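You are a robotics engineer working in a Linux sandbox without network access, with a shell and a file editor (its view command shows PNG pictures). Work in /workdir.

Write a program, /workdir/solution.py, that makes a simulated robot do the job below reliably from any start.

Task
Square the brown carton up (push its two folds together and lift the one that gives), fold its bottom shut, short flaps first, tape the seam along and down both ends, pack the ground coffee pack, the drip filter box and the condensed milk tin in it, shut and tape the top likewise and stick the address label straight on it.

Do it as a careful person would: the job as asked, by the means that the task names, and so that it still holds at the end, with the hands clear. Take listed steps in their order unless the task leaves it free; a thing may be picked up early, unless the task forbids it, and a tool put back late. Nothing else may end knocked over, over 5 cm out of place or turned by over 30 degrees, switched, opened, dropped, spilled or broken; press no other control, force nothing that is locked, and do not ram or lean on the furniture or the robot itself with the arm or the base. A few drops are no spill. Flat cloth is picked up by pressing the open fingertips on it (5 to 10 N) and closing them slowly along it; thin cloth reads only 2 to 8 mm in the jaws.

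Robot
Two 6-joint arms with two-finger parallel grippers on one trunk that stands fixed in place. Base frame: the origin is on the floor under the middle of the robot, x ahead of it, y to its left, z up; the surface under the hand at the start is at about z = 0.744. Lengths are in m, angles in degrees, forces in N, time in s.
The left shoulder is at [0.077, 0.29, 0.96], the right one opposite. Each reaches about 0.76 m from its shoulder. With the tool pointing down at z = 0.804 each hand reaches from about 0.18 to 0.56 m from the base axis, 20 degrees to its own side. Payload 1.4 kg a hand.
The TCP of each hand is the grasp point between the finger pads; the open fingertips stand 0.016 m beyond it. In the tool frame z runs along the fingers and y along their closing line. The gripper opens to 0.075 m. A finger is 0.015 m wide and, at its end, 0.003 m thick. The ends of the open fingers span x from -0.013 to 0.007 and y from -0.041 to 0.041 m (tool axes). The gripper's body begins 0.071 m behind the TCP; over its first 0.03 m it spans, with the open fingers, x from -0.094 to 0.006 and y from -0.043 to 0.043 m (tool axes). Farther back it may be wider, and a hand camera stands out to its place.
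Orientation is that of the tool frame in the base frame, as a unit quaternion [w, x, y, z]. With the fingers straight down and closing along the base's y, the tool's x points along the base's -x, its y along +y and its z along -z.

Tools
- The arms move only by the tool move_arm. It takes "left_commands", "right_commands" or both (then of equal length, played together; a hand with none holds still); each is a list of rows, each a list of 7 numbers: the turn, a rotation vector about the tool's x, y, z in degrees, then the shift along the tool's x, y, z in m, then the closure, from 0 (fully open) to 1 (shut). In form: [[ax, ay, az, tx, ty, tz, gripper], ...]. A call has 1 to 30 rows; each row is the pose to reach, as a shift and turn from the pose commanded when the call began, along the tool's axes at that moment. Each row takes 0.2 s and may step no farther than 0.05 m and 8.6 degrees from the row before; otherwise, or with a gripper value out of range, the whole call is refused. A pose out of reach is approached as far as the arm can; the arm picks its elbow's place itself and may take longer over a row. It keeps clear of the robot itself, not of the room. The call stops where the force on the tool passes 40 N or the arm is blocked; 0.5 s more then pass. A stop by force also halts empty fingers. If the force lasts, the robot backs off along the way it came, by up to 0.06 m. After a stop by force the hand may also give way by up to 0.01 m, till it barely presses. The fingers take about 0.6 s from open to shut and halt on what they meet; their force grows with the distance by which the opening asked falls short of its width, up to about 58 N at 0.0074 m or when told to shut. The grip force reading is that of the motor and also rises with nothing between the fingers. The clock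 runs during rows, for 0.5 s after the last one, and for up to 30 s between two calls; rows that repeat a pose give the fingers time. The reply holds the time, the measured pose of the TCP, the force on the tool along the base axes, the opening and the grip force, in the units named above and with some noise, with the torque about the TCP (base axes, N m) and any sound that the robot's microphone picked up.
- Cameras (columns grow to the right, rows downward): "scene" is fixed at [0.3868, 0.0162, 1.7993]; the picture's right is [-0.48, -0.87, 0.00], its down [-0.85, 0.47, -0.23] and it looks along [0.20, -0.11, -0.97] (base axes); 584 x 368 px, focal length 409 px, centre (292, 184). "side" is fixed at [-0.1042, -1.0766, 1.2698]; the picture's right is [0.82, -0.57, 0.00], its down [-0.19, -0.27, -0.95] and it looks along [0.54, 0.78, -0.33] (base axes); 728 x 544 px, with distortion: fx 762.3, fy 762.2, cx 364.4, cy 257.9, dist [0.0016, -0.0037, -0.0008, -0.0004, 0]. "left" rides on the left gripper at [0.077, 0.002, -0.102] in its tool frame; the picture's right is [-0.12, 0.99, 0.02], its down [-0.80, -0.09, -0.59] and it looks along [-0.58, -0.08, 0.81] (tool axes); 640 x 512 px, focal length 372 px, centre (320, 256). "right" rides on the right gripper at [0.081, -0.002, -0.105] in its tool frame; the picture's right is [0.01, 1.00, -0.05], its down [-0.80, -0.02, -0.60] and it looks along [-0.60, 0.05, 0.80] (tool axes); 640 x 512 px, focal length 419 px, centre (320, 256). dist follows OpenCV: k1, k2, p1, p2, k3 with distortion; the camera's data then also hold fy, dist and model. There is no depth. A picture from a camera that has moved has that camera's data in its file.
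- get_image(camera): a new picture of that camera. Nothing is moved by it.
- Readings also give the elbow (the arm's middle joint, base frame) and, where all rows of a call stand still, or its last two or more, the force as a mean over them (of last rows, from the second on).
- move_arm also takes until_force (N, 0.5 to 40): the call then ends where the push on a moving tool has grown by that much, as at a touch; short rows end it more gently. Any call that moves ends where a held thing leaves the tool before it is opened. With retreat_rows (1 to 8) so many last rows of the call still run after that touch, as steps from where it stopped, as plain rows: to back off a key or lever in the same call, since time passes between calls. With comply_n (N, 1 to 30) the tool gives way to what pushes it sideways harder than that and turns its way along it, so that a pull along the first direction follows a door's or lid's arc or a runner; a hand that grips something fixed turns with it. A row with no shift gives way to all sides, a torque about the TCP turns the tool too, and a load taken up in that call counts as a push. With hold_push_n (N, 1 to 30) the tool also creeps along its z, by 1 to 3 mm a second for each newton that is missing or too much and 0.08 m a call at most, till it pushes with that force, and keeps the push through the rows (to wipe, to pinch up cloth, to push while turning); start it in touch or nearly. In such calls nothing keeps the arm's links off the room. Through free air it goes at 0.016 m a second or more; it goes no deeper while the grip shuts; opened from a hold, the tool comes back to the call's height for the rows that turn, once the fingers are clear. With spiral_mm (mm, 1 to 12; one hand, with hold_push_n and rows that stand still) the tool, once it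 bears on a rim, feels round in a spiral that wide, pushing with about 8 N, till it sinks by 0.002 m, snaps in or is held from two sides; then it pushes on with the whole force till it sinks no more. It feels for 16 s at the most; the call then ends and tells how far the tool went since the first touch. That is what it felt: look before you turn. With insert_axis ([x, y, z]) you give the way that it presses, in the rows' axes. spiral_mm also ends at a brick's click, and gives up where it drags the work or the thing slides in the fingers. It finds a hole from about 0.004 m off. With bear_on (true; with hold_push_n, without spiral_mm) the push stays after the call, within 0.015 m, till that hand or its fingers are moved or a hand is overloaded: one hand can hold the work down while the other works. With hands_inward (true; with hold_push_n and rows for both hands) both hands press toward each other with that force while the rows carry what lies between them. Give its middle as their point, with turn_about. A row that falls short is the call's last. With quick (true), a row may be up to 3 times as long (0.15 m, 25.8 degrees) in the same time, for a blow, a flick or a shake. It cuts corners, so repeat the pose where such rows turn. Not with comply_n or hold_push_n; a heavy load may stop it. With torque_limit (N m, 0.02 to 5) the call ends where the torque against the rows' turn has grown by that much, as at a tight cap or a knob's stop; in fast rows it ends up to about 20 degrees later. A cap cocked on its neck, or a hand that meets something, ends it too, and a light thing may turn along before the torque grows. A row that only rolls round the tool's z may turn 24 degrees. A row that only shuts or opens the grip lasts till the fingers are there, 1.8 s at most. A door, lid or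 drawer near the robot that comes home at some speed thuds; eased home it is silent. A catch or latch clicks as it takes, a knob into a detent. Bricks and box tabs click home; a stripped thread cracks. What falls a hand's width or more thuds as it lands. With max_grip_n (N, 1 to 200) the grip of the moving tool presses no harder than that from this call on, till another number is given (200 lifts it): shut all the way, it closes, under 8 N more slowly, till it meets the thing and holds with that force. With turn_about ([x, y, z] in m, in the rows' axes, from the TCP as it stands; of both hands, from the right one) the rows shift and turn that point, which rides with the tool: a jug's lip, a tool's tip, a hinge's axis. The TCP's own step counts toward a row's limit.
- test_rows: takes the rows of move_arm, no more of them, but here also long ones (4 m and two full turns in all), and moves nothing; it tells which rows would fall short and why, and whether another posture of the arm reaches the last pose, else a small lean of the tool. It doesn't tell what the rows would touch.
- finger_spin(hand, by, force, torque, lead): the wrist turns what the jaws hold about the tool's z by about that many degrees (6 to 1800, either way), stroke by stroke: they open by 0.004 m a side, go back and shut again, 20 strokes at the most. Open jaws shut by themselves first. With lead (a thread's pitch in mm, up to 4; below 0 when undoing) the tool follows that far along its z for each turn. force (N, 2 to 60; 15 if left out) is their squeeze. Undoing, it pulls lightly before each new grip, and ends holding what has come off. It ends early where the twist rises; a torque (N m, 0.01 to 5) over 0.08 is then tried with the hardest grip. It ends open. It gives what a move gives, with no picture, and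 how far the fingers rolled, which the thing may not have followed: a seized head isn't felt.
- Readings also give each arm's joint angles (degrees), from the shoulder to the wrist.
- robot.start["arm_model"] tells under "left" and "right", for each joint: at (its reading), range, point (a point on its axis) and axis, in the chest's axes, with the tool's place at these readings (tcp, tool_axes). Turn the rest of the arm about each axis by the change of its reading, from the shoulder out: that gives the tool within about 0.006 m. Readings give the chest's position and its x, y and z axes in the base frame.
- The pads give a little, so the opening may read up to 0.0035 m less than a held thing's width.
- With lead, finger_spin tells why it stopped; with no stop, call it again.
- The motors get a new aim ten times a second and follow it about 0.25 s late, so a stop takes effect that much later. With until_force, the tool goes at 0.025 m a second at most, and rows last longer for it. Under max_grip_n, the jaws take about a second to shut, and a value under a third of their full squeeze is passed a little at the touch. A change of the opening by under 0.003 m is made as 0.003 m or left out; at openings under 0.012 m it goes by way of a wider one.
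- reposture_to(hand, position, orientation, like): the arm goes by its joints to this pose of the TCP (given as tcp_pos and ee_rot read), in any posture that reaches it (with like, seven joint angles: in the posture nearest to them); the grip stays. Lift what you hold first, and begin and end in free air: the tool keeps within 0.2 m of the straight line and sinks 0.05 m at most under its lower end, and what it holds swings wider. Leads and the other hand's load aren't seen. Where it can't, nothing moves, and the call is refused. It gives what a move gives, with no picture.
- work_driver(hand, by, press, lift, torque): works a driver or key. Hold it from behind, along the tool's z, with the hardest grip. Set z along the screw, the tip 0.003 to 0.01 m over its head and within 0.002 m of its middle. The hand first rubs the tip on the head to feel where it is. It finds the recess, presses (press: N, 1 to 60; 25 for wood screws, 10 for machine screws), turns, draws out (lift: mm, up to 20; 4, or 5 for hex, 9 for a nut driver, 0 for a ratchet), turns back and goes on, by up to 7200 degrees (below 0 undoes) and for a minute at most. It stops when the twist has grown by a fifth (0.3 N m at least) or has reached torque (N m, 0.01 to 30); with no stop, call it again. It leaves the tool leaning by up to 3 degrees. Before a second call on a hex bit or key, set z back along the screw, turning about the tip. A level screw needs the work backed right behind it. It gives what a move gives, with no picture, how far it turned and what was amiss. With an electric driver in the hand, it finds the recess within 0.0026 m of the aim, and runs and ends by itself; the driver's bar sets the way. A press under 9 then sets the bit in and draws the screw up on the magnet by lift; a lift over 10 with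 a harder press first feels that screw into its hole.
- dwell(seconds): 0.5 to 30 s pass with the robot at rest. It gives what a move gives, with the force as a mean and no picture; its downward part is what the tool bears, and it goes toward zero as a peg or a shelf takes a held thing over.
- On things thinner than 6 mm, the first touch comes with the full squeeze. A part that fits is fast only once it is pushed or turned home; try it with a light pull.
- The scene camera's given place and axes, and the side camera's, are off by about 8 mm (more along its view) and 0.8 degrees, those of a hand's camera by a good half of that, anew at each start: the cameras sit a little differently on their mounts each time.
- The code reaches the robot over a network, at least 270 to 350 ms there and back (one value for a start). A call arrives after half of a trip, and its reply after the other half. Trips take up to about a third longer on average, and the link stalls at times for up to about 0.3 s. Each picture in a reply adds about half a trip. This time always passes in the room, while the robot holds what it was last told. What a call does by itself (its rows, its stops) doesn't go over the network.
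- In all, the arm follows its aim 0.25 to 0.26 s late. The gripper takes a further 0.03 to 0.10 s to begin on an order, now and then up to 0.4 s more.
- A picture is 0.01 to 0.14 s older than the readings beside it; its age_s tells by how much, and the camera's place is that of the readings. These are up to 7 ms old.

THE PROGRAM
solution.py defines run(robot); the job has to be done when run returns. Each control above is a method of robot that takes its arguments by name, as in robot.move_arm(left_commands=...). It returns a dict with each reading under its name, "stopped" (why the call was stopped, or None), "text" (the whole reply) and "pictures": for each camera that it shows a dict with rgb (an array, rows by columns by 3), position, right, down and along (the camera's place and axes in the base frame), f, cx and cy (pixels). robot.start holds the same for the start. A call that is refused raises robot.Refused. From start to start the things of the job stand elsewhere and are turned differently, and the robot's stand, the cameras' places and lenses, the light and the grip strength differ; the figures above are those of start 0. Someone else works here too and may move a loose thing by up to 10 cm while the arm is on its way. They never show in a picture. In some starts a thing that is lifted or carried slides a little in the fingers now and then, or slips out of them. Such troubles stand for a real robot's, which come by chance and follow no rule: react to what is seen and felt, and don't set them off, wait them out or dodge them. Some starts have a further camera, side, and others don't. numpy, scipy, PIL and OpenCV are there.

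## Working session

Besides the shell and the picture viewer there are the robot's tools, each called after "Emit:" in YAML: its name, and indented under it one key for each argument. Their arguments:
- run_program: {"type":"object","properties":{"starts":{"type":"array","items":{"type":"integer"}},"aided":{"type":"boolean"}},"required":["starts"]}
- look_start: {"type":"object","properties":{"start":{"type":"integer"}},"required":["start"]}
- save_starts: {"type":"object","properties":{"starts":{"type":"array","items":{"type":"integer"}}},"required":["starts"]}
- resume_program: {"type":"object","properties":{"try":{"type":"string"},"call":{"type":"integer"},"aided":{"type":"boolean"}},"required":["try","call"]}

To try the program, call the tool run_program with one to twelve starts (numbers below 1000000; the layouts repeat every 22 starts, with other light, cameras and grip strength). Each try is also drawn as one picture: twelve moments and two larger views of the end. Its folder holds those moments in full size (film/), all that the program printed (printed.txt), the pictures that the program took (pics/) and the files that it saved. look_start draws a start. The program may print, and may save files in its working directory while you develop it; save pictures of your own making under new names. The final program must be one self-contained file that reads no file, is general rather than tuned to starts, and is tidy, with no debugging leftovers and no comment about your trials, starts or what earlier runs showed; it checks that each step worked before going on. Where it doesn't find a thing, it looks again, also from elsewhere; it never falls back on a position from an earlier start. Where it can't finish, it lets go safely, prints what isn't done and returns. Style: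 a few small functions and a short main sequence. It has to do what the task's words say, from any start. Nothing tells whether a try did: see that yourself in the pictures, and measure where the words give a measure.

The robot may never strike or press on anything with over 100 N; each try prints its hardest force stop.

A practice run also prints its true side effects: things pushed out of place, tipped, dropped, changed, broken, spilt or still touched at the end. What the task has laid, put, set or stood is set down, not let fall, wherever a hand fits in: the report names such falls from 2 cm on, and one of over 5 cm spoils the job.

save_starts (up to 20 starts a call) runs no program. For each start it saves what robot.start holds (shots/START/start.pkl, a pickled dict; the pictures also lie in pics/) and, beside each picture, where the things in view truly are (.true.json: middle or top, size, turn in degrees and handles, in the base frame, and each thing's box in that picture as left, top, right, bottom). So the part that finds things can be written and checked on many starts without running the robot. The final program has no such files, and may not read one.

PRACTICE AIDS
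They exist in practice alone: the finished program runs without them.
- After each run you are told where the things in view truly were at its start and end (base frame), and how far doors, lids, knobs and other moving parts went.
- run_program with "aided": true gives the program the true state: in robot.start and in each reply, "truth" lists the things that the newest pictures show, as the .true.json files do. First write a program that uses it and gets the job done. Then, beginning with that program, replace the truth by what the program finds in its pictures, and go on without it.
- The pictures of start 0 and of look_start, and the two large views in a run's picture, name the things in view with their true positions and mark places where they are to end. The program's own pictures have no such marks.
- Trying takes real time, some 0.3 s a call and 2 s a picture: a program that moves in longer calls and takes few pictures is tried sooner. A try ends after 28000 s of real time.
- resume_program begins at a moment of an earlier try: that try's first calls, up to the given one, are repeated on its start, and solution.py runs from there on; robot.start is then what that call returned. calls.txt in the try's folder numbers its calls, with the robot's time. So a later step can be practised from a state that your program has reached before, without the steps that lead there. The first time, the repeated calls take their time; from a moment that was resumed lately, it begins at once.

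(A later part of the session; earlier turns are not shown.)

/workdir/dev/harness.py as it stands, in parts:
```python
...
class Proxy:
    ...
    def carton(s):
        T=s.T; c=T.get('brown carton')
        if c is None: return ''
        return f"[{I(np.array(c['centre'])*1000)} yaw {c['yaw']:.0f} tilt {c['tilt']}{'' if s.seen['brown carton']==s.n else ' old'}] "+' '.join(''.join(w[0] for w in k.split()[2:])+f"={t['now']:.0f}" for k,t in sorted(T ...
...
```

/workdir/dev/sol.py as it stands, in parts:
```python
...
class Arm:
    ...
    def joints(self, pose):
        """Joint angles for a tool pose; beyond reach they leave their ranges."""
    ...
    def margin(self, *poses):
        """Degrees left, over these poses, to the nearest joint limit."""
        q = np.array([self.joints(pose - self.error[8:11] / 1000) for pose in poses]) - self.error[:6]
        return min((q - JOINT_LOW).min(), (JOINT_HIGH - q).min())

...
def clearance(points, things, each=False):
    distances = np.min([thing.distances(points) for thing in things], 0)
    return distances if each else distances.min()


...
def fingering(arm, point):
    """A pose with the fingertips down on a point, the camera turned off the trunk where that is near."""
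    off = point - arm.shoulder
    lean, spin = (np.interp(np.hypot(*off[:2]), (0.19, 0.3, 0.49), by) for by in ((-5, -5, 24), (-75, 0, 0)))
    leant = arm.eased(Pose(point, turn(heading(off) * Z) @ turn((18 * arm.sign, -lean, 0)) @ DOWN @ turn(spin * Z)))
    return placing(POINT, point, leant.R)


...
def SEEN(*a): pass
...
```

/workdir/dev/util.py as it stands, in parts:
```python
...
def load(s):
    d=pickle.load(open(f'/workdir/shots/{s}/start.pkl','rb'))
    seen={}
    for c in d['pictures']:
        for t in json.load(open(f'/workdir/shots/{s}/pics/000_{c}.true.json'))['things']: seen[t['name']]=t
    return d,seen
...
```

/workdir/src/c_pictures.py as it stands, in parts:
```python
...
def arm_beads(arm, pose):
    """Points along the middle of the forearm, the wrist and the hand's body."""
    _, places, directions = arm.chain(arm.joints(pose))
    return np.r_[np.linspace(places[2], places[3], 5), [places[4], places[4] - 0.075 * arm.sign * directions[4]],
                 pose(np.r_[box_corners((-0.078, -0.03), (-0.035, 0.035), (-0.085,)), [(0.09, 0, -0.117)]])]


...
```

```bash
cd /workdir/dev && cat > r2.py <<'E'
from p2 import *
import re,os
for run in ['083_start101','083_start123','085_start145','085_start167','083_start100','085_start159']:
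    run='/workdir/runs/'+run
    L=open(run+'/log.txt').read(); m=re.search(r'MARK cleared.*\n.*SEEN carton.*\n#(\d+)(.*)',L)
    c=pickle.loads(pickle.load(open(f'{run}/st/state_{m[1]}.pkl','rb'))['cell']); a=c.right
    print(run[-3:],m[2][:120],'shift',I(a.error[8:11]),'joff',I(a.error[:6]))
    for spot in [(0.18,0),(.16,.02),(.14,.04),(.12,.04),(.10,.04),(.08,.04),(.16,.09)]:
        o=[]
        for h in (0,.03,.06,.14):
            p=fingering(a,c.carton(np.r_[spot,.014+h])); o.append(f'{a.margin(p):.0f}/{1000*clearance(arm_beads(a,p),c.fixtures):.0f}')
        print('   ',spot,I(p.p*1000),*o,I(a.joints(p)))
E
python3 r2.py
```

```text
Traceback (most recent call last):
  File "/workdir/dev/r2.py", line 6, in <module>
    c=pickle.loads(pickle.load(open(f'{run}/st/state_{m[1]}.pkl','rb'))['cell']); a=c.right
                                                      ~^^^
TypeError: 'NoneType' object is not subscriptable
```

```bash
cd /workdir/dev && sed -i "s/r'MARK cleared.\*\\\\n.\*SEEN/r'MARK cleared.*\\\\n(?:.*\\\\n)*?.*SEEN/" r2.py && grep -n "MARK cleared" r2.py && python3 r2.py
```

```text
5:    L=open(run+'/log.txt').read(); m=re.search(r'MARK cleared.*\n(?:.*\n)*?.*SEEN carton.*\n#(\d+)(.*)',L)
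101  l 336,-117,792 d=-3,3,1/1 F=-1,2,1 g=0 | r 226,-351,797 d=-5,2,1/1 F=0,0,1 g=0 shift -2,3,3 joff 0,0,0,0,1,3
    (0.18, 0) 203,-361,906 23/39 25/39 28/41 21/95 -26,-16,135,68,73,-82
    (0.16, 0.02) 231,-352,906 28/57 30/57 33/57 22/100 -20,-11,131,67,73,-81
    (0.14, 0.04) 257,-343,906 35/69 37/69 39/69 23/109 -15,-4,125,66,73,-73
    (0.12, 0.04) 267,-325,906 37/77 39/77 41/77 23/115 -10,-2,123,65,73,-69
    (0.1, 0.04) 276,-306,906 39/87 41/87 43/87 24/123 -5,1,121,65,73,-64
    (0.08, 0.04) 284,-288,906 43/96 44/96 43/97 24/132 -1,4,118,65,73,-58
    (0.16, 0.09) 292,-381,906 51/61 48/61 41/63 23/114 -24,10,112,65,73,-44
123  l 334,-122,792 d=-4,4,0/1 F=0,1,2 g=0 | r 225,-355,800 d=-6,3,3/1 F=0,0,0 g=0 shift -3,-2,3 joff 0,0,0,0,1,2
    (0.18, 0) 203,-368,907 23/40 25/40 28/42 21/98 -28,-15,134,68,73,-82
    (0.16, 0.02) 231,-358,907 28/59 30/59 33/59 23/101 -22,-10,130,67,73,-81
    (0.14, 0.04) 258,-349,907 35/67 37/67 39/68 24/109 -17,-3,124,66,73,-72
    (0.12, 0.04) 267,-331,907 37/74 39/74 41/74 24/114 -11,-2,123,65,73,-68
    (0.1, 0.04) 276,-312,907 39/84 41/84 44/84 24/122 -7,1,121,65,73,-63
    (0.08, 0.04) 284,-294,907 43/93 44/93 43/94 24/130 -2,4,118,65,73,-58
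    (0.16, 0.09) 293,-386,907 51/60 48/60 42/63 24/115 -25,11,111,66,73,-42
145  l 342,-125,791 d=-5,4,-1/1 F=0,0,2 g=0 | r 213,-370,825 d=-1,2,28/1 F=0,0,1 g=0 right OOR: row 20 (row 20: the arm woul shift 7,-7,4 joff 1,0,0,0,1,3
    (0.18, 0) 213,-372,907 23/50 25/50 28/52 21/100 -28,-13,132,68,73,-81
    (0.16, 0.02) 241,-362,907 28/67 30/67 33/67 23/107 -22,-8,128,66,73,-81
    (0.14, 0.04) 267,-352,907 36/66 38/66 41/66 24/110 -17,0,121,65,73,-65
    (0.12, 0.04) 276,-334,907 38/73 40/73 42/73 24/115 -12,2,120,65,73,-61
    (0.1, 0.04) 285,-316,907 41/83 42/83 44/84 24/123 -8,4,118,65,73,-57
    (0.08, 0.04) 294,-298,907 44/93 45/93 43/94 24/132 -3,7,115,65,73,-52
    (0.16, 0.09) 303,-390,907 52/64 48/64 41/68 23/121 -26,14,107,66,73,-35
167  l 346,-126,791 d=-4,2,-1/1 F=1,1,2 g=0 | r 215,-371,820 d=-1,0,24/1 F=0,1,1 g=0 right OOR: row 20 (row 20: the arm woul shift 7,-4,3 joff 0,0,0,0,1,3
    (0.18, 0) 215,-370,907 23/52 25/52 29/53 21/100 -27,-12,132,67,73,-81
    (0.16, 0.02) 242,-361,907 28/67 31/67 34/67 23/106 -21,-7,128,66,73,-80
    (0.14, 0.04) 269,-351,907 37/66 38/66 41/66 24/110 -17,1,121,65,73,-64
    (0.12, 0.04) 278,-333,907 38/73 40/73 43/74 24/116 -12,2,119,65,73,-60
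    (0.1, 0.04) 287,-315,907 41/84 43/84 43/85 24/124 -8,5,117,65,73,-56
    (0.08, 0.04) 296,-297,907 44/94 46/94 43/95 24/133 -3,7,115,65,73,-50
    (0.16, 0.09) 304,-389,907 52/66 48/66 41/69 23/122 -26,14,107,66,73,-35
100  l 539,-95,790 d=-4,1,2/1 F=-8,6,0 g=0 | r 360,-299,798 d=-5,1,2/1 F=0,0,1 g=1 shift 10,-2,2 joff 0,0,0,-1,-1,0
    (0.18, 0) 365,-300,906 49/105 43/119 37/132 21/169 -8,25,94,68,73,-10
    (0.16, 0.02) 392,-296,906 51/95 46/108 40/122 24/158 -7,26,91,65,72,-9
    (0.14, 0.04) 419,-293,906 54/84 49/98 43/111 27/148 -6,28,88,62,72,-8
    (0.12, 0.04) 431,-278,905 55/88 50/101 44/115 28/151 -4,29,86,61,71,-7
    (0.1, 0.04) 443,-262,905 57/91 52/105 46/119 30/155 -2,30,85,59,71,-7
    (0.08, 0.04) 455,-247,905 59/95 53/109 48/122 32/158 0,31,83,57,71,-6
    (0.16, 0.09) 444,-339,905 57/47 52/61 46/74 30/111 -13,30,85,59,71,-7
159  l 474,-183,794 d=-4,0,1/1 F=-7,6,0 g=0 | r 340,-421,804 d=-3,1,1/1 F=0,-1,2 g=0 shift 7,8,-1 joff 1,0,1,1,2,0
    (0.18, 0) 343,-422,913 47/78 42/91 36/105 20/141 -31,24,93,69,73,-10
    (0.16, 0.02) 369,-413,913 49/72 44/86 38/99 22/136 -28,26,90,67,72,-9
    (0.14, 0.04) 395,-404,912 52/66 46/79 41/93 24/129 -25,27,87,65,72,-8
    (0.12, 0.04) 404,-386,912 52/71 47/85 41/99 25/135 -22,27,87,64,72,-8
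    (0.1, 0.04) 413,-368,912 53/77 47/91 42/105 26/141 -18,28,86,64,72,-8
    (0.08, 0.04) 422,-350,912 53/84 48/97 42/111 26/147 -15,28,86,63,71,-8
    (0.16, 0.09) 430,-442,912 57/33 51/47 46/60 30/97 -28,30,82,59,71,-7
```

```bash
cd /workdir && wc -l src/*.py && cat src/i_erect.py
```

```text
  114 src/a_geometry.py
  242 src/b_arm.py
  107 src/c_pictures.py
  144 src/d_calibrate.py
   48 src/e_things.py
  148 src/f_cell.py
  240 src/g_seeing.py
  206 src/h_handling.py
  257 src/i_erect.py
  150 src/j_fold.py
  139 src/k_tape.py
   51 src/l_pack.py
   71 src/m_label.py
   80 src/n_main.py
    5 src/z_dev.py
 2002 total
# ---------------------------------------------------------------- erecting and turning the carton
# The erected carton's frame lies in the middle of the opening that is worked on: x to the right along the seam.

POINT = np.array([-0.003, 0, TIP])
LYING = Pose((0, -0.0505, 0.077), turn(90 * X))  # the carton on a long wall, mouth to the robot
# Where both arms reach best for each step: x, y and yaw.
STATIONS = {"fold bottom": (0.44, -0.19, -72), "tape bottom": (0.43, -0.21, -49), "pack": (0.41, -0.27, -62),
            "fold top": (0.45, -0.27, -72), "tape top": (0.43, -0.25, -52)}
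SQUEEZE = 10  # N, between the hands
SQUARING_HANDS = Thing(Pose((0.075, 0.02, 0.04)), (0.56, 0.12, 0.08))
FOOTPRINT = Thing(Pose(0.09 * Z), (0.224, 0.154, 0.18))


def plan_stations(cell):
    """The carton's foot for each step, drawn back where the feeder or the leaflet stands near; returns the room taken."""
    near = [cell.things["feeder"], *cell.fixtures]
    for name, (x, y, yaw) in STATIONS.items():
        for back in np.arange(0, 0.041, 0.005):
            cell.stations[name] = level(x, y, cell.table, yaw) - back * cell.edge.R[:, 0]
            if clearance(FOOTPRINT.at(cell.stations[name]).foot(), near) > 0.025:
                break
    falling = np.linspace((-0.112, 0.165, 0.07), (0.112, 0.165, 0.07), 12)
    cell.stations["tip"], merit_ = best_of(
        places((0.34, 0.45, 0.02), (-0.23, 0.02, 0.02), cell.table, (-104, -60, 8)),
        lambda foot: 0.8 - 3 * np.linalg.norm(foot.p[:2] - (0.44, -0.15)) - abs(heading(foot.R[:, 0]) + 88) / 80,
        lambda foot: clearance(foot(np.linspace(falling * [1, -0.5, 0], falling, 12)), near) / 0.025,
        lambda foot: clasp_merit(cell, foot, (-0.045, 0.127, 0, 0), (0.055, 0.114, 0, 0)),
        lambda foot: raising(cell, foot @ Pose(0.05 * Y) @ LYING, cell.stations["pack"] + SHORT * Z, SHORT)[1] + 0.3)
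    NOTE("tip", (1000 * cell.stations["tip"].p[:2]).round(), round(heading(cell.stations["tip"].R[:, 0])), float(merit_))
    return [FOOTPRINT.at(foot) for foot in (*map(cell.stations.get, STATIONS), cell.stations["tip"], cell.stations["tip"] @ Pose(0.07 * Y))]


def prop(flat):
    """The left fingertips on the table against the fold that stays down."""
    return flat @ placing(POINT, np.array([-0.123, 0, 0.002]), axes(0.5 * X - Z, -Y))


def lever(flat, angle, out=0.0):
    """The right fingertips on the fold that lifts, with its wall raised by an angle."""
    return flat @ placing(POINT, [0.114 + out, 0, 0.0037] + turn(-angle * Y) @ X * 0.15, axes(-0.5 * X - Z, -Y))


def raising(cell, lying, goal, depth):
    """The left hand's poses as it comes to the lying carton's upper flap and stands it up, and their reach."""
    def way(slant, along):
        for share, out, dip in [(0, 0.101, 35)] + [(share, 0.051, 18 * (1 - share)) for share in np.linspace(0, 1, 11)]:
            box = lying.toward(goal, share) - 0.08 * np.sin(np.pi * share ** 2) * X  # its far rim swings clear of the feeder
            box += (cell.table - box(box_corners((0,), (-0.077, 0.077), (-depth, FLAP)))[:, 2].min() + min(share, 0.2) / 10) * Z
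            yield box @ HINGE["back"] @ Pose((along, 0, out), turn(dip * X) @ axes((-slant, 0, -1), X))

    return best_of([list(way(*hold)) for hold in ((0.78, 0.01), (1.15, 0.02), (1.5, 0.03), (0.5, 0.01))],
                   lambda poses: reach_merit(cell, cell.left, poses[0], *poses[1::2]))


def squaring_zones(cell, flat):
    """What the flat carton sweeps on its way to this pose, as it is squared there and as it is stood up."""
    lying, upright = Thing(Pose((-0.02, 0, 0.07)), (0.3, 0.254, 0.14)), cell.stations["fold bottom"]
    return ([Thing(cell.carton.toward(flat, share) @ FLAT.pose, 1.8 * FLAT.half) for share in (0.33, 0.67)]
            + [FLAT.at(flat), SQUARING_HANDS.at(flat), lying.at(flat), FOOTPRINT.at(flat.toward(upright, 0.5))])


def plan_squaring(cell):
    """A pose for the flat carton that both hands reach and that has few things in its way."""
    feet, upright = {name: thing.foot() for name, thing in cell.things.items()}, cell.stations["fold bottom"] + LONG * Z
    outline = FLAT.foot()

    def handy(flat):
        return 1 - 5 * np.linalg.norm(flat.p[:2] - [0.41, -0.1]) - abs(heading(flat.R[:, 0]) + 88) / 80

    def room(flat):
        return min(handy(flat), cell.inboard(flat([[-0.14, 0, 0], [-0.11, -0.05, 0], [0.29, 0, 0]])).min() / 0.03,
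                   clearance(flat(outline), cell.fixtures) / 0.015)

    def unhindered(flat):
        zones = squaring_zones(cell, flat)
        in_the_way = sum(clearance(feet[name], zones) < 0.008 for name in GOODS)
        return min(handy(flat) / (1 + in_the_way), *(clearance(feet[name], zones) / 0.02 for name in ("feeder", "gun")))

    return best_of(places((0.33, 0.5, 0.02), (-0.24, 0.03, 0.02), cell.table, (-120, -60, 8)), room,
                   lambda flat: reach_merit(cell, cell.left, prop(flat)),
                   lambda flat: reach_merit(cell, cell.right, lever(flat, 0, 0.02), lever(flat, 90, -0.02), lever(flat, 135, -0.03)),
                   unhindered, lambda flat: raising(cell, flat @ Pose(-0.04 * X) @ LYING, upright, LONG)[1])


def fingering(arm, point):
    """A pose with the fingertips down on a point, the camera turned off the trunk where that is near."""
    off = point - arm.shoulder
    lean, spin = (np.interp(np.hypot(*off[:2]), (0.19, 0.3, 0.49), by) for by in ((-5, -5, 24), (-75, 0, 0)))
    leant = arm.eased(Pose(point, turn(heading(off) * Z) @ turn((18 * arm.sign, -lean, 0)) @ DOWN @ turn(spin * Z)))
    return placing(POINT, point, leant.R)


def drag_flat(cell, goal):
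    """Slides the flat carton under the fingertips of both hands; tells whether it lies at the goal."""
    locate_carton(cell, flat_shape)
    start = cell.carton
    if start.is_near(goal, 0.016, 5):
        return True
    spots = {cell.left: np.array([-0.08, 0.025, 0.011])}
    spots[cell.right], _ = best_of(np.linspace((0.18, 0, 0.014), (0.14, 0.04, 0.014), 3),
                                   lambda spot: min(reach_merit(cell, cell.right, fingering(cell.right, start(spot + 0.06 * Z))), 0.7))

    def touch(arm, flat, lift=0.0, press=0, pull=0):
        way = goal(spots[arm]) - start(spots[arm])
        return arm.pressing(fingering(arm, flat(spots[arm] + lift * Z)), pull * way / max(np.linalg.norm(way), 0.03) - press * Z)

    fly({arm: [touch(arm, start, 0.14), SHUT, touch(arm, start, 0.03)] for arm in cell.arms})
    expect_unmoved(cell, flat_shape)
    move({arm: [touch(arm, start), touch(arm, start, 0, 8)] for arm in cell.arms}, speed=0.04)
    move({arm: [touch(arm, start.toward(goal, share), 0, 8, 4) for share in np.linspace(0, 1, 6)] for arm in cell.arms},
         speed=0.06, spin=20)
    cell.carton = start.toward(goal, 0.85)
    move({arm: [touch(arm, goal, 0.02), touch(arm, goal, 0.15)] for arm in cell.arms})
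    return False


def square_up(cell, heights):
    """Pushes the folds together and lifts the one that gives; tells whether the carton lies open."""
    (left, right), flat = cell.arms, cell.carton
    if find_carton(cell, carton_shape(LONG), flat @ Pose(-0.025 * X) @ LYING):
        return True
    locate_carton(cell, flat_shape)
    flat, along = cell.carton, cell.carton.R[:, 0]
    stop, beside = prop(flat), lever(flat, 0, 0.014) - 0.002 * Z
    fly({left: [left.eased(stop + 0.13 * Z), SHUT, stop + 0.03 * Z], right: [right.eased(beside + 0.13 * Z), SHUT, beside + 0.03 * Z]})
    expect_unmoved(cell, flat_shape)
    move({left: [stop, left.pressing(stop, -12 * Z)], right: [beside, right.pressing(beside, -5 * Z)]}, speed=0.03)
    stop, push = left.pose, lever(flat, 0, -0.02)
    push.p[2] = right.pose.p[2] + next(heights)
    right.go(push + 0.034 * along + 0.002 * Z, push + 0.03 * along, push, speed=0.02)
    for _ in range(4):
        if (right.pose.p - push.p) @ along < 0.0025:
            push -= 0.004 * along
            right.go(push, speed=0.02)
    move({left: [left.pressing(stop, 12 * along - 10 * Z)], right: [right.pressing(push, -20 * along)]}, speed=0.03)
    SNAP('q')
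    if span(cell) > 0.345:
        raise_walls(cell, flat + ((right.pose(POINT) - flat.p) @ along - 0.258) * along, stop)
    else:
        move({left: [stop], right: [push + 0.03 * along + 0.01 * Z]}, speed=0.06)
    move({arm: [arm.eased(arm.aim + 0.12 * Z)] for arm in cell.arms if arm.aim.p[2] < 1})
    return False


def span(cell):
    return np.linalg.norm(cell.right.pose(POINT) - cell.left.pose(POINT))


def raise_walls(cell, flat, stop):
    """Lifts the fold and, if the carton opens, bends the walls so far that they spring back to square."""
    left, right = cell.arms

    def arc(*steps):
        move({left: [left.pressing(stop, force / 2 * flat.R[:, 0] - 10 * Z) for _, force in steps],
              right: [right.pressing(lever(flat, angle), force * unit(flat(-0.11 * X) - lever(flat, angle)(POINT)))
                      for angle, force in steps]}, speed=0.05)

    arc((12, 24), (25, 18), (40, 7))
    NOTE("span", span(cell))
    if span(cell) > 0.365:
        arc((20, 7), (0, 7), (0, -4))
        return
    arc((55, 2), (70, 0), (85, 0))
    right.go(right.pressing(lever(flat, 88), -6 * Z), speed=0.03)
    left.go(stop, stop + 0.03 * Z - 0.005 * flat.R[:, 0], left.eased(stop + 0.2 * Z - 0.07 * flat.R[:, 0]))
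    cell.park(left)
    right.go(*[right.pressing(lever(flat, angle), -4 * Z) for angle in (95, 105, 115, 125, 135, *[143] * 8)], speed=0.05)
    SNAP('r')
    right.go(*[right.pressing(lever(flat, angle), -Z) for angle in (135, 125, 115, 105, 95, 90)],
             lever(flat, 90) + 0.04 * Z, speed=0.05)


def pinch(arm, pose, force):
    """Goes to a pose and shuts the fingers on a flap; if they miss it, they come out the way they went in."""
    start, closure = arm.aim, arm.grip
    arm.go(pose, speed=0.08)
    arm.jaws(SHUT, max_grip_n=force)
    if not EMPTY < arm.gap < 0.012:
        arm.jaws(closure)
        arm.go(start, speed=0.1)
        raise Stopped("the fingers missed the flap")


def plan_lying(cell, goal, depth):
    """A free place, under the lying carton's mouth, from which it can be stood up."""
    outline = Thing(Pose((0, (depth - FLAP) / 2, 0.04)), (0.224, depth + FLAP, 0)).foot()
    return best_of(places((0.34, 0.48, 0.02), (-0.2, 0.03, 0.02), cell.table, (-112, -60, 8)),
                   lambda foot: min(clearance(foot(outline), cell.obstacles("carton")) / 0.02, 0.9 - foot.distance(cell.carton)[0]),
                   lambda foot: clasp_merit(cell, foot, (0.05, 0.075, 0.03, 0)),
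                   lambda foot: raising(cell, foot @ Pose(LYING.p * Z, LYING.R), goal, depth)[1])[0]


def stand_up(cell, station, depth):
    """Stands the lying carton up at a station, mouth upward; tells whether it stands."""
    left, goal, shape = cell.left, cell.stations[station] + depth * Z, carton_shape(depth)
    if locate_turned(cell, depth, cell.carton, goal) == 0:
        return True
    (before, first, *way), merit = raising(cell, cell.carton, goal, depth)
    NOTE("raising", merit)
    if merit < -0.5:
        shove(cell, plan_lying(cell, goal, depth), 0.05, 0.075, shape)
        return False
    cell.park(cell.right)
    left.fly(before + 0.06 * Z, OPEN, before)
    expect_unmoved(cell, shape)
    pinch(left, first, 40)
    left.go(*way, speed=0.1, spin=25)
    left.go(way[-1] - 0.02 * Z, speed=0.04)
    left.jaws(0.3)
    left.go(left.eased(left.aim @ Pose(-0.08 * Z)))
    return False


def clasp(cell, foot, *steps):
    """Both hands' poses at the carton's end walls for steps of (y, z, distance off the wall, force)."""
    return {arm: [arm.pressing(placing(POINT, foot((arm.sign * (0.1158 + off), y, z)), axes((0.2, 0.6 * arm.sign, -1), -X)),
                               -force * arm.sign * foot.R[:, 0]) for y, z, off, force in steps] for arm in cell.arms}


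def clasp_merit(cell, foot, *steps):
    return min(reach_merit(cell, arm, *poses) for arm, poses in clasp(cell, foot, *steps).items()) + 0.5


def slide(cell, goal, y, z, shape):
    """Takes the carton between the fingertips and slides its foot to a goal."""
    foot = level(*cell.carton.p[:2], cell.table, heading(cell.carton.R[:, 0]))
    coming = clasp(cell, foot, (y, z + 0.09, 0.05, 0), (y, z, 0.03, 0))
    expect(all(arm.margin(beside) > -15 for arm, (_, beside) in coming.items()), "the carton is out of reach")
    fly({arm: [arm.eased(above), SHUT, beside] for arm, (above, beside) in coming.items()})
    expect_unmoved(cell, shape)
    move(clasp(cell, foot, (y, z, 0, 0), (y, z, 0, SQUEEZE)), speed=0.05)
    ways = [clasp(cell, foot.toward(goal, share), (y, z, 0, SQUEEZE)) for share in np.linspace(0, 1, 6)]
    move({arm: [way[arm][0] for way in ways] for arm in cell.arms}, speed=0.06)
    cell.carton = goal @ foot.inverse() @ cell.carton


def shove(cell, goal, y, z, shape):
    """Slides the carton, clasped at its own y and a height z, to a goal and lets go of it."""
    slide(cell, goal, y, z, shape)
    move(clasp(cell, goal, (y, z, 0, SQUEEZE), (y, z, 0, 0), (y, z + 0.005, 0.03, 0), (y, z + 0.11, 0.05, 0)), speed=0.09)


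def tip_over(cell):
    """Lays the carton, which stands on its open flaps, down with its mouth to the robot; tells whether it lies."""
    foot, shape = cell.stations["tip"], carton_shape(SHORT)
    inverted = level(*cell.carton.p[:2], cell.table + FLAP, heading(cell.carton.R[:, 0])) @ Pose(R=turn(180 * X))
    if locate_turned(cell, SHORT, inverted, foot @ Pose(0.024 * Y) @ LYING) < 180:
        return True
    slide(cell, foot, -0.045, 0.127, shape)
    SNAP('t')
    swing = (-0.03, 0.17), (-0.025, 0.186), (-0.02, 0.172), (0.015, 0.152), (0.04, 0.132), (0.055, 0.114)
    move(clasp(cell, foot, *[(y, z, 0, SQUEEZE) for y, z in swing]), speed=0.04)
    SNAP('u')
    move(clasp(cell, foot, (0.055, 0.114, 0, 0), (0.055, 0.12, 0.03, 0), (0, 0.22, 0.05, 0)), speed=0.09)
    return False
```

```bash
cd /workdir && cat src/a_geometry.py src/b_arm.py
```

```text
"""Erects a flat carton, tapes its bottom, packs it, tapes its top and labels it."""
from collections import namedtuple
from contextlib import contextmanager, suppress
from functools import partial
from itertools import cycle

import cv2
import numpy as np
from scipy import ndimage
from scipy.optimize import least_squares, minimize
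from scipy.spatial.transform import Rotation

# ---------------------------------------------------------------- geometry

X, Y, Z = np.eye(3)
DOWN = np.diag([-1.0, 1.0, -1.0])


class Failed(Exception):
    """A step could not be done."""


class Stopped(Failed):
    """A move or a grip did not go as planned; the step may be tried again."""


def expect(condition, trouble):
    if not condition:
        raise Stopped(trouble)


def unit(v):
    return np.asarray(v, float) / np.linalg.norm(v)


def turn(vector):
    """Rotation matrix of a rotation vector in degrees."""
    return cv2.Rodrigues(np.radians(np.asarray(vector, float)))[0]


def turn_of(matrix):
    """Rotation vector, in degrees, of a rotation matrix."""
    return Rotation.from_matrix(matrix).as_rotvec(degrees=True)


def heading(v):
    return np.degrees(np.arctan2(v[1], v[0]))


def wrap(angle, period=360):
    return (angle + period / 2) % period - period / 2


def axes(z, x):
    """Orientation with the given z axis and its x axis as near to x as can be."""
    z = unit(z)
    x = unit(x - z * (z @ x))
    return np.stack([x, np.cross(z, x), z], 1)


class Pose:
    """A rigid placement; `@` chains placements, a call maps points."""

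    def __init__(self, p=(0, 0, 0), R=np.eye(3)):
        self.p, self.R = np.array(p, float), np.array(R, float)

    def __matmul__(self, other):
        return Pose(self(other.p), self.R @ other.R)

    def __call__(self, points):
        return np.asarray(points, float) @ self.R.T + self.p

    def __add__(self, shift):
        return Pose(self.p + shift, self.R)

    def __sub__(self, shift):
        return Pose(self.p - shift, self.R)

    def inverse(self):
        return Pose(-self.p @ self.R, self.R.T)

    def toward(self, other, share):
        return Pose(self.p + share * (other.p - self.p), self.R @ turn(share * turn_of(self.R.T @ other.R)))

    def distance(self, other):
        """Metres and degrees between two poses."""
        return np.linalg.norm(other.p - self.p), np.linalg.norm(turn_of(self.R.T @ other.R))

    def is_near(self, other, metres, degrees):
        return np.less(self.distance(other), (metres, degrees)).all()

    def nudged(self, x):
        """Shifted by x[:3] millimetres and turned by x[3:] degrees along its own axes."""
        return self @ Pose(x[:3] / 1000, turn(x[3:6]))


def level(x, y, z, yaw):
    return Pose((x, y, z), turn(yaw * Z))


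def placing(local, point, R):
    """The pose with orientation R that puts its own point `local` on `point`."""
    return Pose(point - R @ local, R)


def box_corners(x, y, z):
    return np.array([(a, b, c) for a in x for b in y for c in z], float)


def filled(corners, count):
    """Points along all lines between these corners."""
    return np.linspace(corners[:, None], corners, count).reshape(-1, 3)


# ---------------------------------------------------------------- arms

JOINT_LOW = np.array([-148, -88, 27, -88, 2, -118])
JOINT_HIGH = np.array([173, 118, 175, 88, 178, 118])
UPPER_ARM, FOREARM, WRIST = 0.264, np.array([0.245, 0, 0.06]), 0.074
HAND = np.array([0.044, 0, 0.1663])
STIFFNESS = np.array([160, 220, 190, 17, 15, 10])
FRICTION = np.array([0.08, 0.2, 0.2, 0.6, 0.8, 0.85])
OPENING, EMPTY, TIP = 0.075, 0.0008, 0.016
OPEN, SHUT = 0.0, 1.0


class Arm:
    """One arm. Poses are true ones: `error` maps them to and from what the motors read."""

    load = (0.0, np.zeros(3))  # weight of what is held, and its place in the tool's frame
    origin = None  # where it took what it holds
    busy = False  # whether it holds the carton
    wanted = lead = np.zeros(6)  # the last joint angles asked for, and how far they were led against friction

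    def __init__(self, robot, side):
        self.robot, self.side = robot, side
        self.sign = 1 if side == "right" else -1
        self.shoulder = np.array([0.06, -0.3 * self.sign, 0.96])
        self.error = np.zeros(17)  # joint offsets 6, sag 2, shift 3, camera mount 6
        self.note(robot.start)
        self.command = self.aim = self.reading
        self.home = self.joints(self.reading)
        self.grip = OPEN
        self.mount = self.reading.inverse() @ Picture(robot.start["pictures"][side]).pose

    def note(self, reply):
        w, *xyz = reply[self.side + "_ee_rot"]
        self.reading = Pose(reply[self.side + "_tcp_pos"], Rotation.from_quat([*xyz, w]).as_matrix())
        self.force = np.array(reply[self.side + "_wrist_force"])
        self.posture = reply.get(self.side + "_joint angles")
        self.gap = reply[self.side + "_finger_gap"]

    def chain(self, q):
        """Tool pose, joint places and joint axes at joint angles q."""
        s = self.sign
        R = turn(s * q[0] * Z)
        across, shoulder = R[:, 1], self.shoulder + 0.02 * R[:, 0]
        R = R @ turn(q[1] * Y)
        elbow = shoulder + UPPER_ARM * R[:, 2]
        R = R @ turn((q[2] - 90) * Y)
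        pitch = elbow + R @ FOREARM
        R = R @ turn(q[3] * Y)
        wrist, yaw_axis = pitch + WRIST * R[:, 0], -s * R[:, 2]
        R = R @ turn(s * (90 - q[4]) * Z) @ turn(s * q[5] * X) @ turn(90 * Y)
        return (Pose(wrist + R @ HAND, R), np.array([self.shoulder, shoulder, elbow, pitch, wrist, wrist]),
                np.array([s * Z, across, across, across, yaw_axis, s * R[:, 2]]))

    def joints(self, pose):
        """Joint angles for a tool pose; beyond reach they leave their ranges."""
        wrist = pose(-HAND) - self.shoulder
        swing = heading(wrist)
        M = turn(-swing * Z) @ pose.R @ turn(-90 * Y)
        pitch = np.arctan2(-M[2, 0], M[0, 0])
        out, up = np.hypot(*wrist[:2]) - 0.02 - WRIST * np.cos(pitch), wrist[2] + WRIST * np.sin(pitch)
        fore = np.linalg.norm(FOREARM)
        cosine = (out ** 2 + up ** 2 - UPPER_ARM ** 2 - fore ** 2) / (2 * UPPER_ARM * fore)
        bend = np.arccos(np.clip(cosine, -1, 1)) - max(cosine - 1, 0)
        lean = np.arctan2(out, up) - np.arctan2(fore * np.sin(bend), UPPER_ARM + fore * np.cos(bend))
        elbow = bend + np.arctan2(FOREARM[2], FOREARM[0])
        return np.degrees([np.radians(self.sign * swing), lean, elbow, pitch + np.pi / 2 - lean - elbow,
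                           np.pi / 2 - self.sign * np.arcsin(np.clip(M[1, 0], -1, 1)),
                           self.sign * np.arctan2(-M[1, 2], M[1, 1])])

    def true_pose(self, q):
        """Where the tool is when the motors read q."""
        pose, places, directions = self.chain(q)
        centres = np.array([(places[1] + places[2]) / 2, (places[2] + places[3]) / 2,
                            places[4] - 0.05 * self.sign * directions[4], places[4] + 0.066 * pose.R[:, 2]])
        borne = np.triu(np.ones((4, 4))) * [14.4, 9.6, 4.6, 8.8]
        levers = borne @ centres - borne.sum(1)[:, None] * places[1:5]
        torques = levers[:, 0] * directions[1:5, 1] - levers[:, 1] * directions[1:5, 0]
        bent = q + self.error[:6] + np.r_[0, self.error[6:8].repeat(2) * torques, 0]
        shift = self.error[8:11] / 1000
        jacobian = np.r_[np.cross(directions, pose.p - places).T, directions.T]
        effort = np.degrees(np.linalg.norm(np.linalg.solve(jacobian + 1e-9 * np.eye(6), np.r_[shift, 0, 0, 0])))
        return self.chain(bent)[0] + shift * (14 / max(effort, 14)) ** 2

    def solve(self, pose):
        """Motor angles that bring the tool to a true pose; beyond reach, its place counts more than its turn."""
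        def misfit(q):
            reached = self.true_pose(q)
            return np.r_[1000 * (reached(TIP * Z) - pose(TIP * Z)), turn_of(pose.R.T @ reached.R) / 2]

        wanted = self.joints(pose)
        q = wanted.clip(JOINT_LOW, JOINT_HIGH)
        for _ in range(4):
            q = np.clip(q + wanted - self.joints(self.true_pose(q)), JOINT_LOW, JOINT_HIGH)
        if np.abs(misfit(q)).max() > 0.7:
            q = least_squares(misfit, q, bounds=(JOINT_LOW, JOINT_HIGH), method="dogbox", max_nfev=8).x
        return q

    def margin(self, *poses):
        """Degrees left, over these poses, to the nearest joint limit."""
        q = np.array([self.joints(pose - self.error[8:11] / 1000) for pose in poses]) - self.error[:6]
        return min((q - JOINT_LOW).min(), (JOINT_HIGH - q).min())

    def eased(self, pose):
        """The pose, leant away from the shoulder as far as is needed to reach it."""
        hinge = np.cross(unit((pose.p - self.shoulder) * [1, 1, 0]), Z)
        return max((Pose(pose.p, turn(lean * hinge) @ pose.R) for lean in range(0, 50, 3)),
                   key=lambda leant: min(self.margin(leant), 6))

    @property
    def pose(self):
        return self.true_pose(self.joints(self.reading))

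    def swing(self, q, count=5):
        """Poses along a straight line in joint space from the present aim to q."""
        start = self.joints(self.command)
        return [self.true_pose(start + (q - start) * (k + 1) / count) for k in range(count)]

    def facing(self, point):
        """Joint angles, with the hand drawn back, at which its camera sees a point."""
        off = point - self.shoulder
        slope = np.degrees(np.arctan2(np.hypot(*off[:2]) - 0.05, 0.21 - off[2]))
        swing = np.clip(self.sign * heading(off), -70 if self.sign > 0 else 2, 45)
        return np.array([swing, -32, 106, np.clip(126 - slope, 55, 84), 90, 0])

    def camera_pose(self, picture):
        """True pose of the hand camera that took this picture."""
        q = self.joints(picture.told @ self.mount.inverse())
        return (self.true_pose(q) @ self.mount).nudged(self.error[11:])

    def look(self):
        picture = Picture(self.robot.get_image(camera=self.side)["pictures"][self.side])
        picture.pose = self.camera_pose(picture)
        return picture

    def go(self, *steps, **options):
        move({self: steps}, **options)

    def fly(self, pose, *steps, **options):
        fly({self: (pose, *steps)}, **options)

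    def jaws(self, closure, **options):
        """Shuts or opens the fingers and waits till they have come to rest."""
        self.go(closure, closure, **options)
        for _ in range(4):
            before = self.gap
            if abs(before - OPENING * (1 - closure)) < 0.004:
                break
            self.go(closure)
            if abs(self.gap - before) < 0.0015:
                break

    def bend(self, q, force, point):
        """Degrees that the soft joints have to be led by to press with a force at a point of the tool."""
        pose, places, directions = self.chain(q)
        return np.degrees(np.cross(directions, pose(point) - places) @ force / STIFFNESS)

    def pressing(self, pose, force, point=TIP * Z):
        """The aim that presses with this force when the tool is held at `pose`."""
        q = self.solve(pose)
        return self.true_pose(q + self.bend(q, force, point))

    def order(self, pose):
        """The pose to command next for a true one, the load and the joints' friction allowed for."""
        q = self.solve(pose)
        self.wanted, self.lead = q, np.clip(self.lead + 2 * (q - self.wanted), -FRICTION, FRICTION)
        weight, point = self.load
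        return self.chain(np.clip(q + self.lead + self.bend(q, weight * Z, point), JOINT_LOW, JOINT_HIGH))[0]

    def resync(self):
        """In free air: makes the robot's commanded pose agree with ours again after stops have shifted it."""
        off = self.joints(self.reading) - self.wanted
        if (np.abs(off) > 0.5 + 1.3 * FRICTION + 0.1 * self.load[0]).any():
            *xyz, w = Rotation.from_matrix(self.command.R).as_quat().tolist()
            with suppress(self.robot.Refused):
                self.note(self.robot.reposture_to(hand=self.side, position=self.command.p.tolist(),
                                                  orientation=[w, *xyz], like=self.posture))

    def settle(self, pose):
        """Goes to a pose in free air and returns the shift that makes up for the joints falling short of it."""
        shift = np.zeros(3)
        for _ in range(3):
            self.go(pose + shift, self.grip)
            short = pose.p - self.pose.p
            if not 0.002 < np.linalg.norm(short) < 0.02:
                break
            shift += 0.7 * short
        return shift


def plan_rows(ways, speed, spin):
    """Splits the arms' steps (poses, or closures of the grip) into rows of equal number."""
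    now = {arm: (arm.aim, arm.grip) for arm in ways}
    rows = []
    for index in range(max(map(len, ways.values()))):
        goal, count = dict(now), 1
        for arm, steps in ways.items():
            step = steps[index] if index < len(steps) else now[arm][0]
            if isinstance(step, Pose):
                goal[arm] = (step, now[arm][1])
                metres, degrees = now[arm][0].distance(step)
                count = max(count, int(np.ceil(max(metres / speed, degrees / spin) / 0.2 - 1e-6)))
            else:
                goal[arm] = (now[arm][0], step)
        rows += [{arm: (now[arm][0].toward(goal[arm][0], (k + 1) / count), goal[arm][1]) for arm in ways}
                 for k in range(count)]
        now = goal
    return rows


def move(ways, speed=0.18, spin=36, **options):
    """Moves arms through their steps together."""
    rows = plan_rows(ways, speed, spin)
    for first in range(0, len(rows), 30):
        batch, commands, ends = rows[first:first + 30], {}, {}
        for arm in ways:
            commands[arm.side + "_commands"], ends[arm] = [], arm.command
            for row in batch:
                wanted = arm.order(row[arm][0])
                metres, degrees = ends[arm].distance(wanted)
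                ends[arm] = ends[arm].toward(wanted, 1 / max(1, metres / 0.049, degrees / 8.4))
                step = arm.command.inverse() @ ends[arm]
                commands[arm.side + "_commands"].append(np.r_[turn_of(step.R), step.p, row[arm][1]].tolist())
        reply = arm.robot.move_arm(**commands, **options)
        short = "out of reach" in reply["text"]
        for arm in arm.pair:
            arm.note(reply)
            if arm in ways:
                arm.command, (arm.aim, arm.grip) = ends[arm], batch[-1][arm]
            if reply["stopped"] or short and arm in ways:
                arm.command, arm.aim = arm.reading, arm.pose
            if arm in ways and "left the tool" in reply["text"]:
                arm.origin, arm.load = None, Arm.load
        expect(not reply["stopped"] and not short, reply["stopped"] or "a pose was out of reach")


def fly(ways, **options):
    """Like move, but each arm goes to its first pose, in free air, by the shortest way of its joints."""
    move({arm: [*arm.swing(arm.solve(steps[0]))[:-1], *steps] for arm, steps in ways.items()}, **options)
    for arm in ways:
        arm.resync()
```

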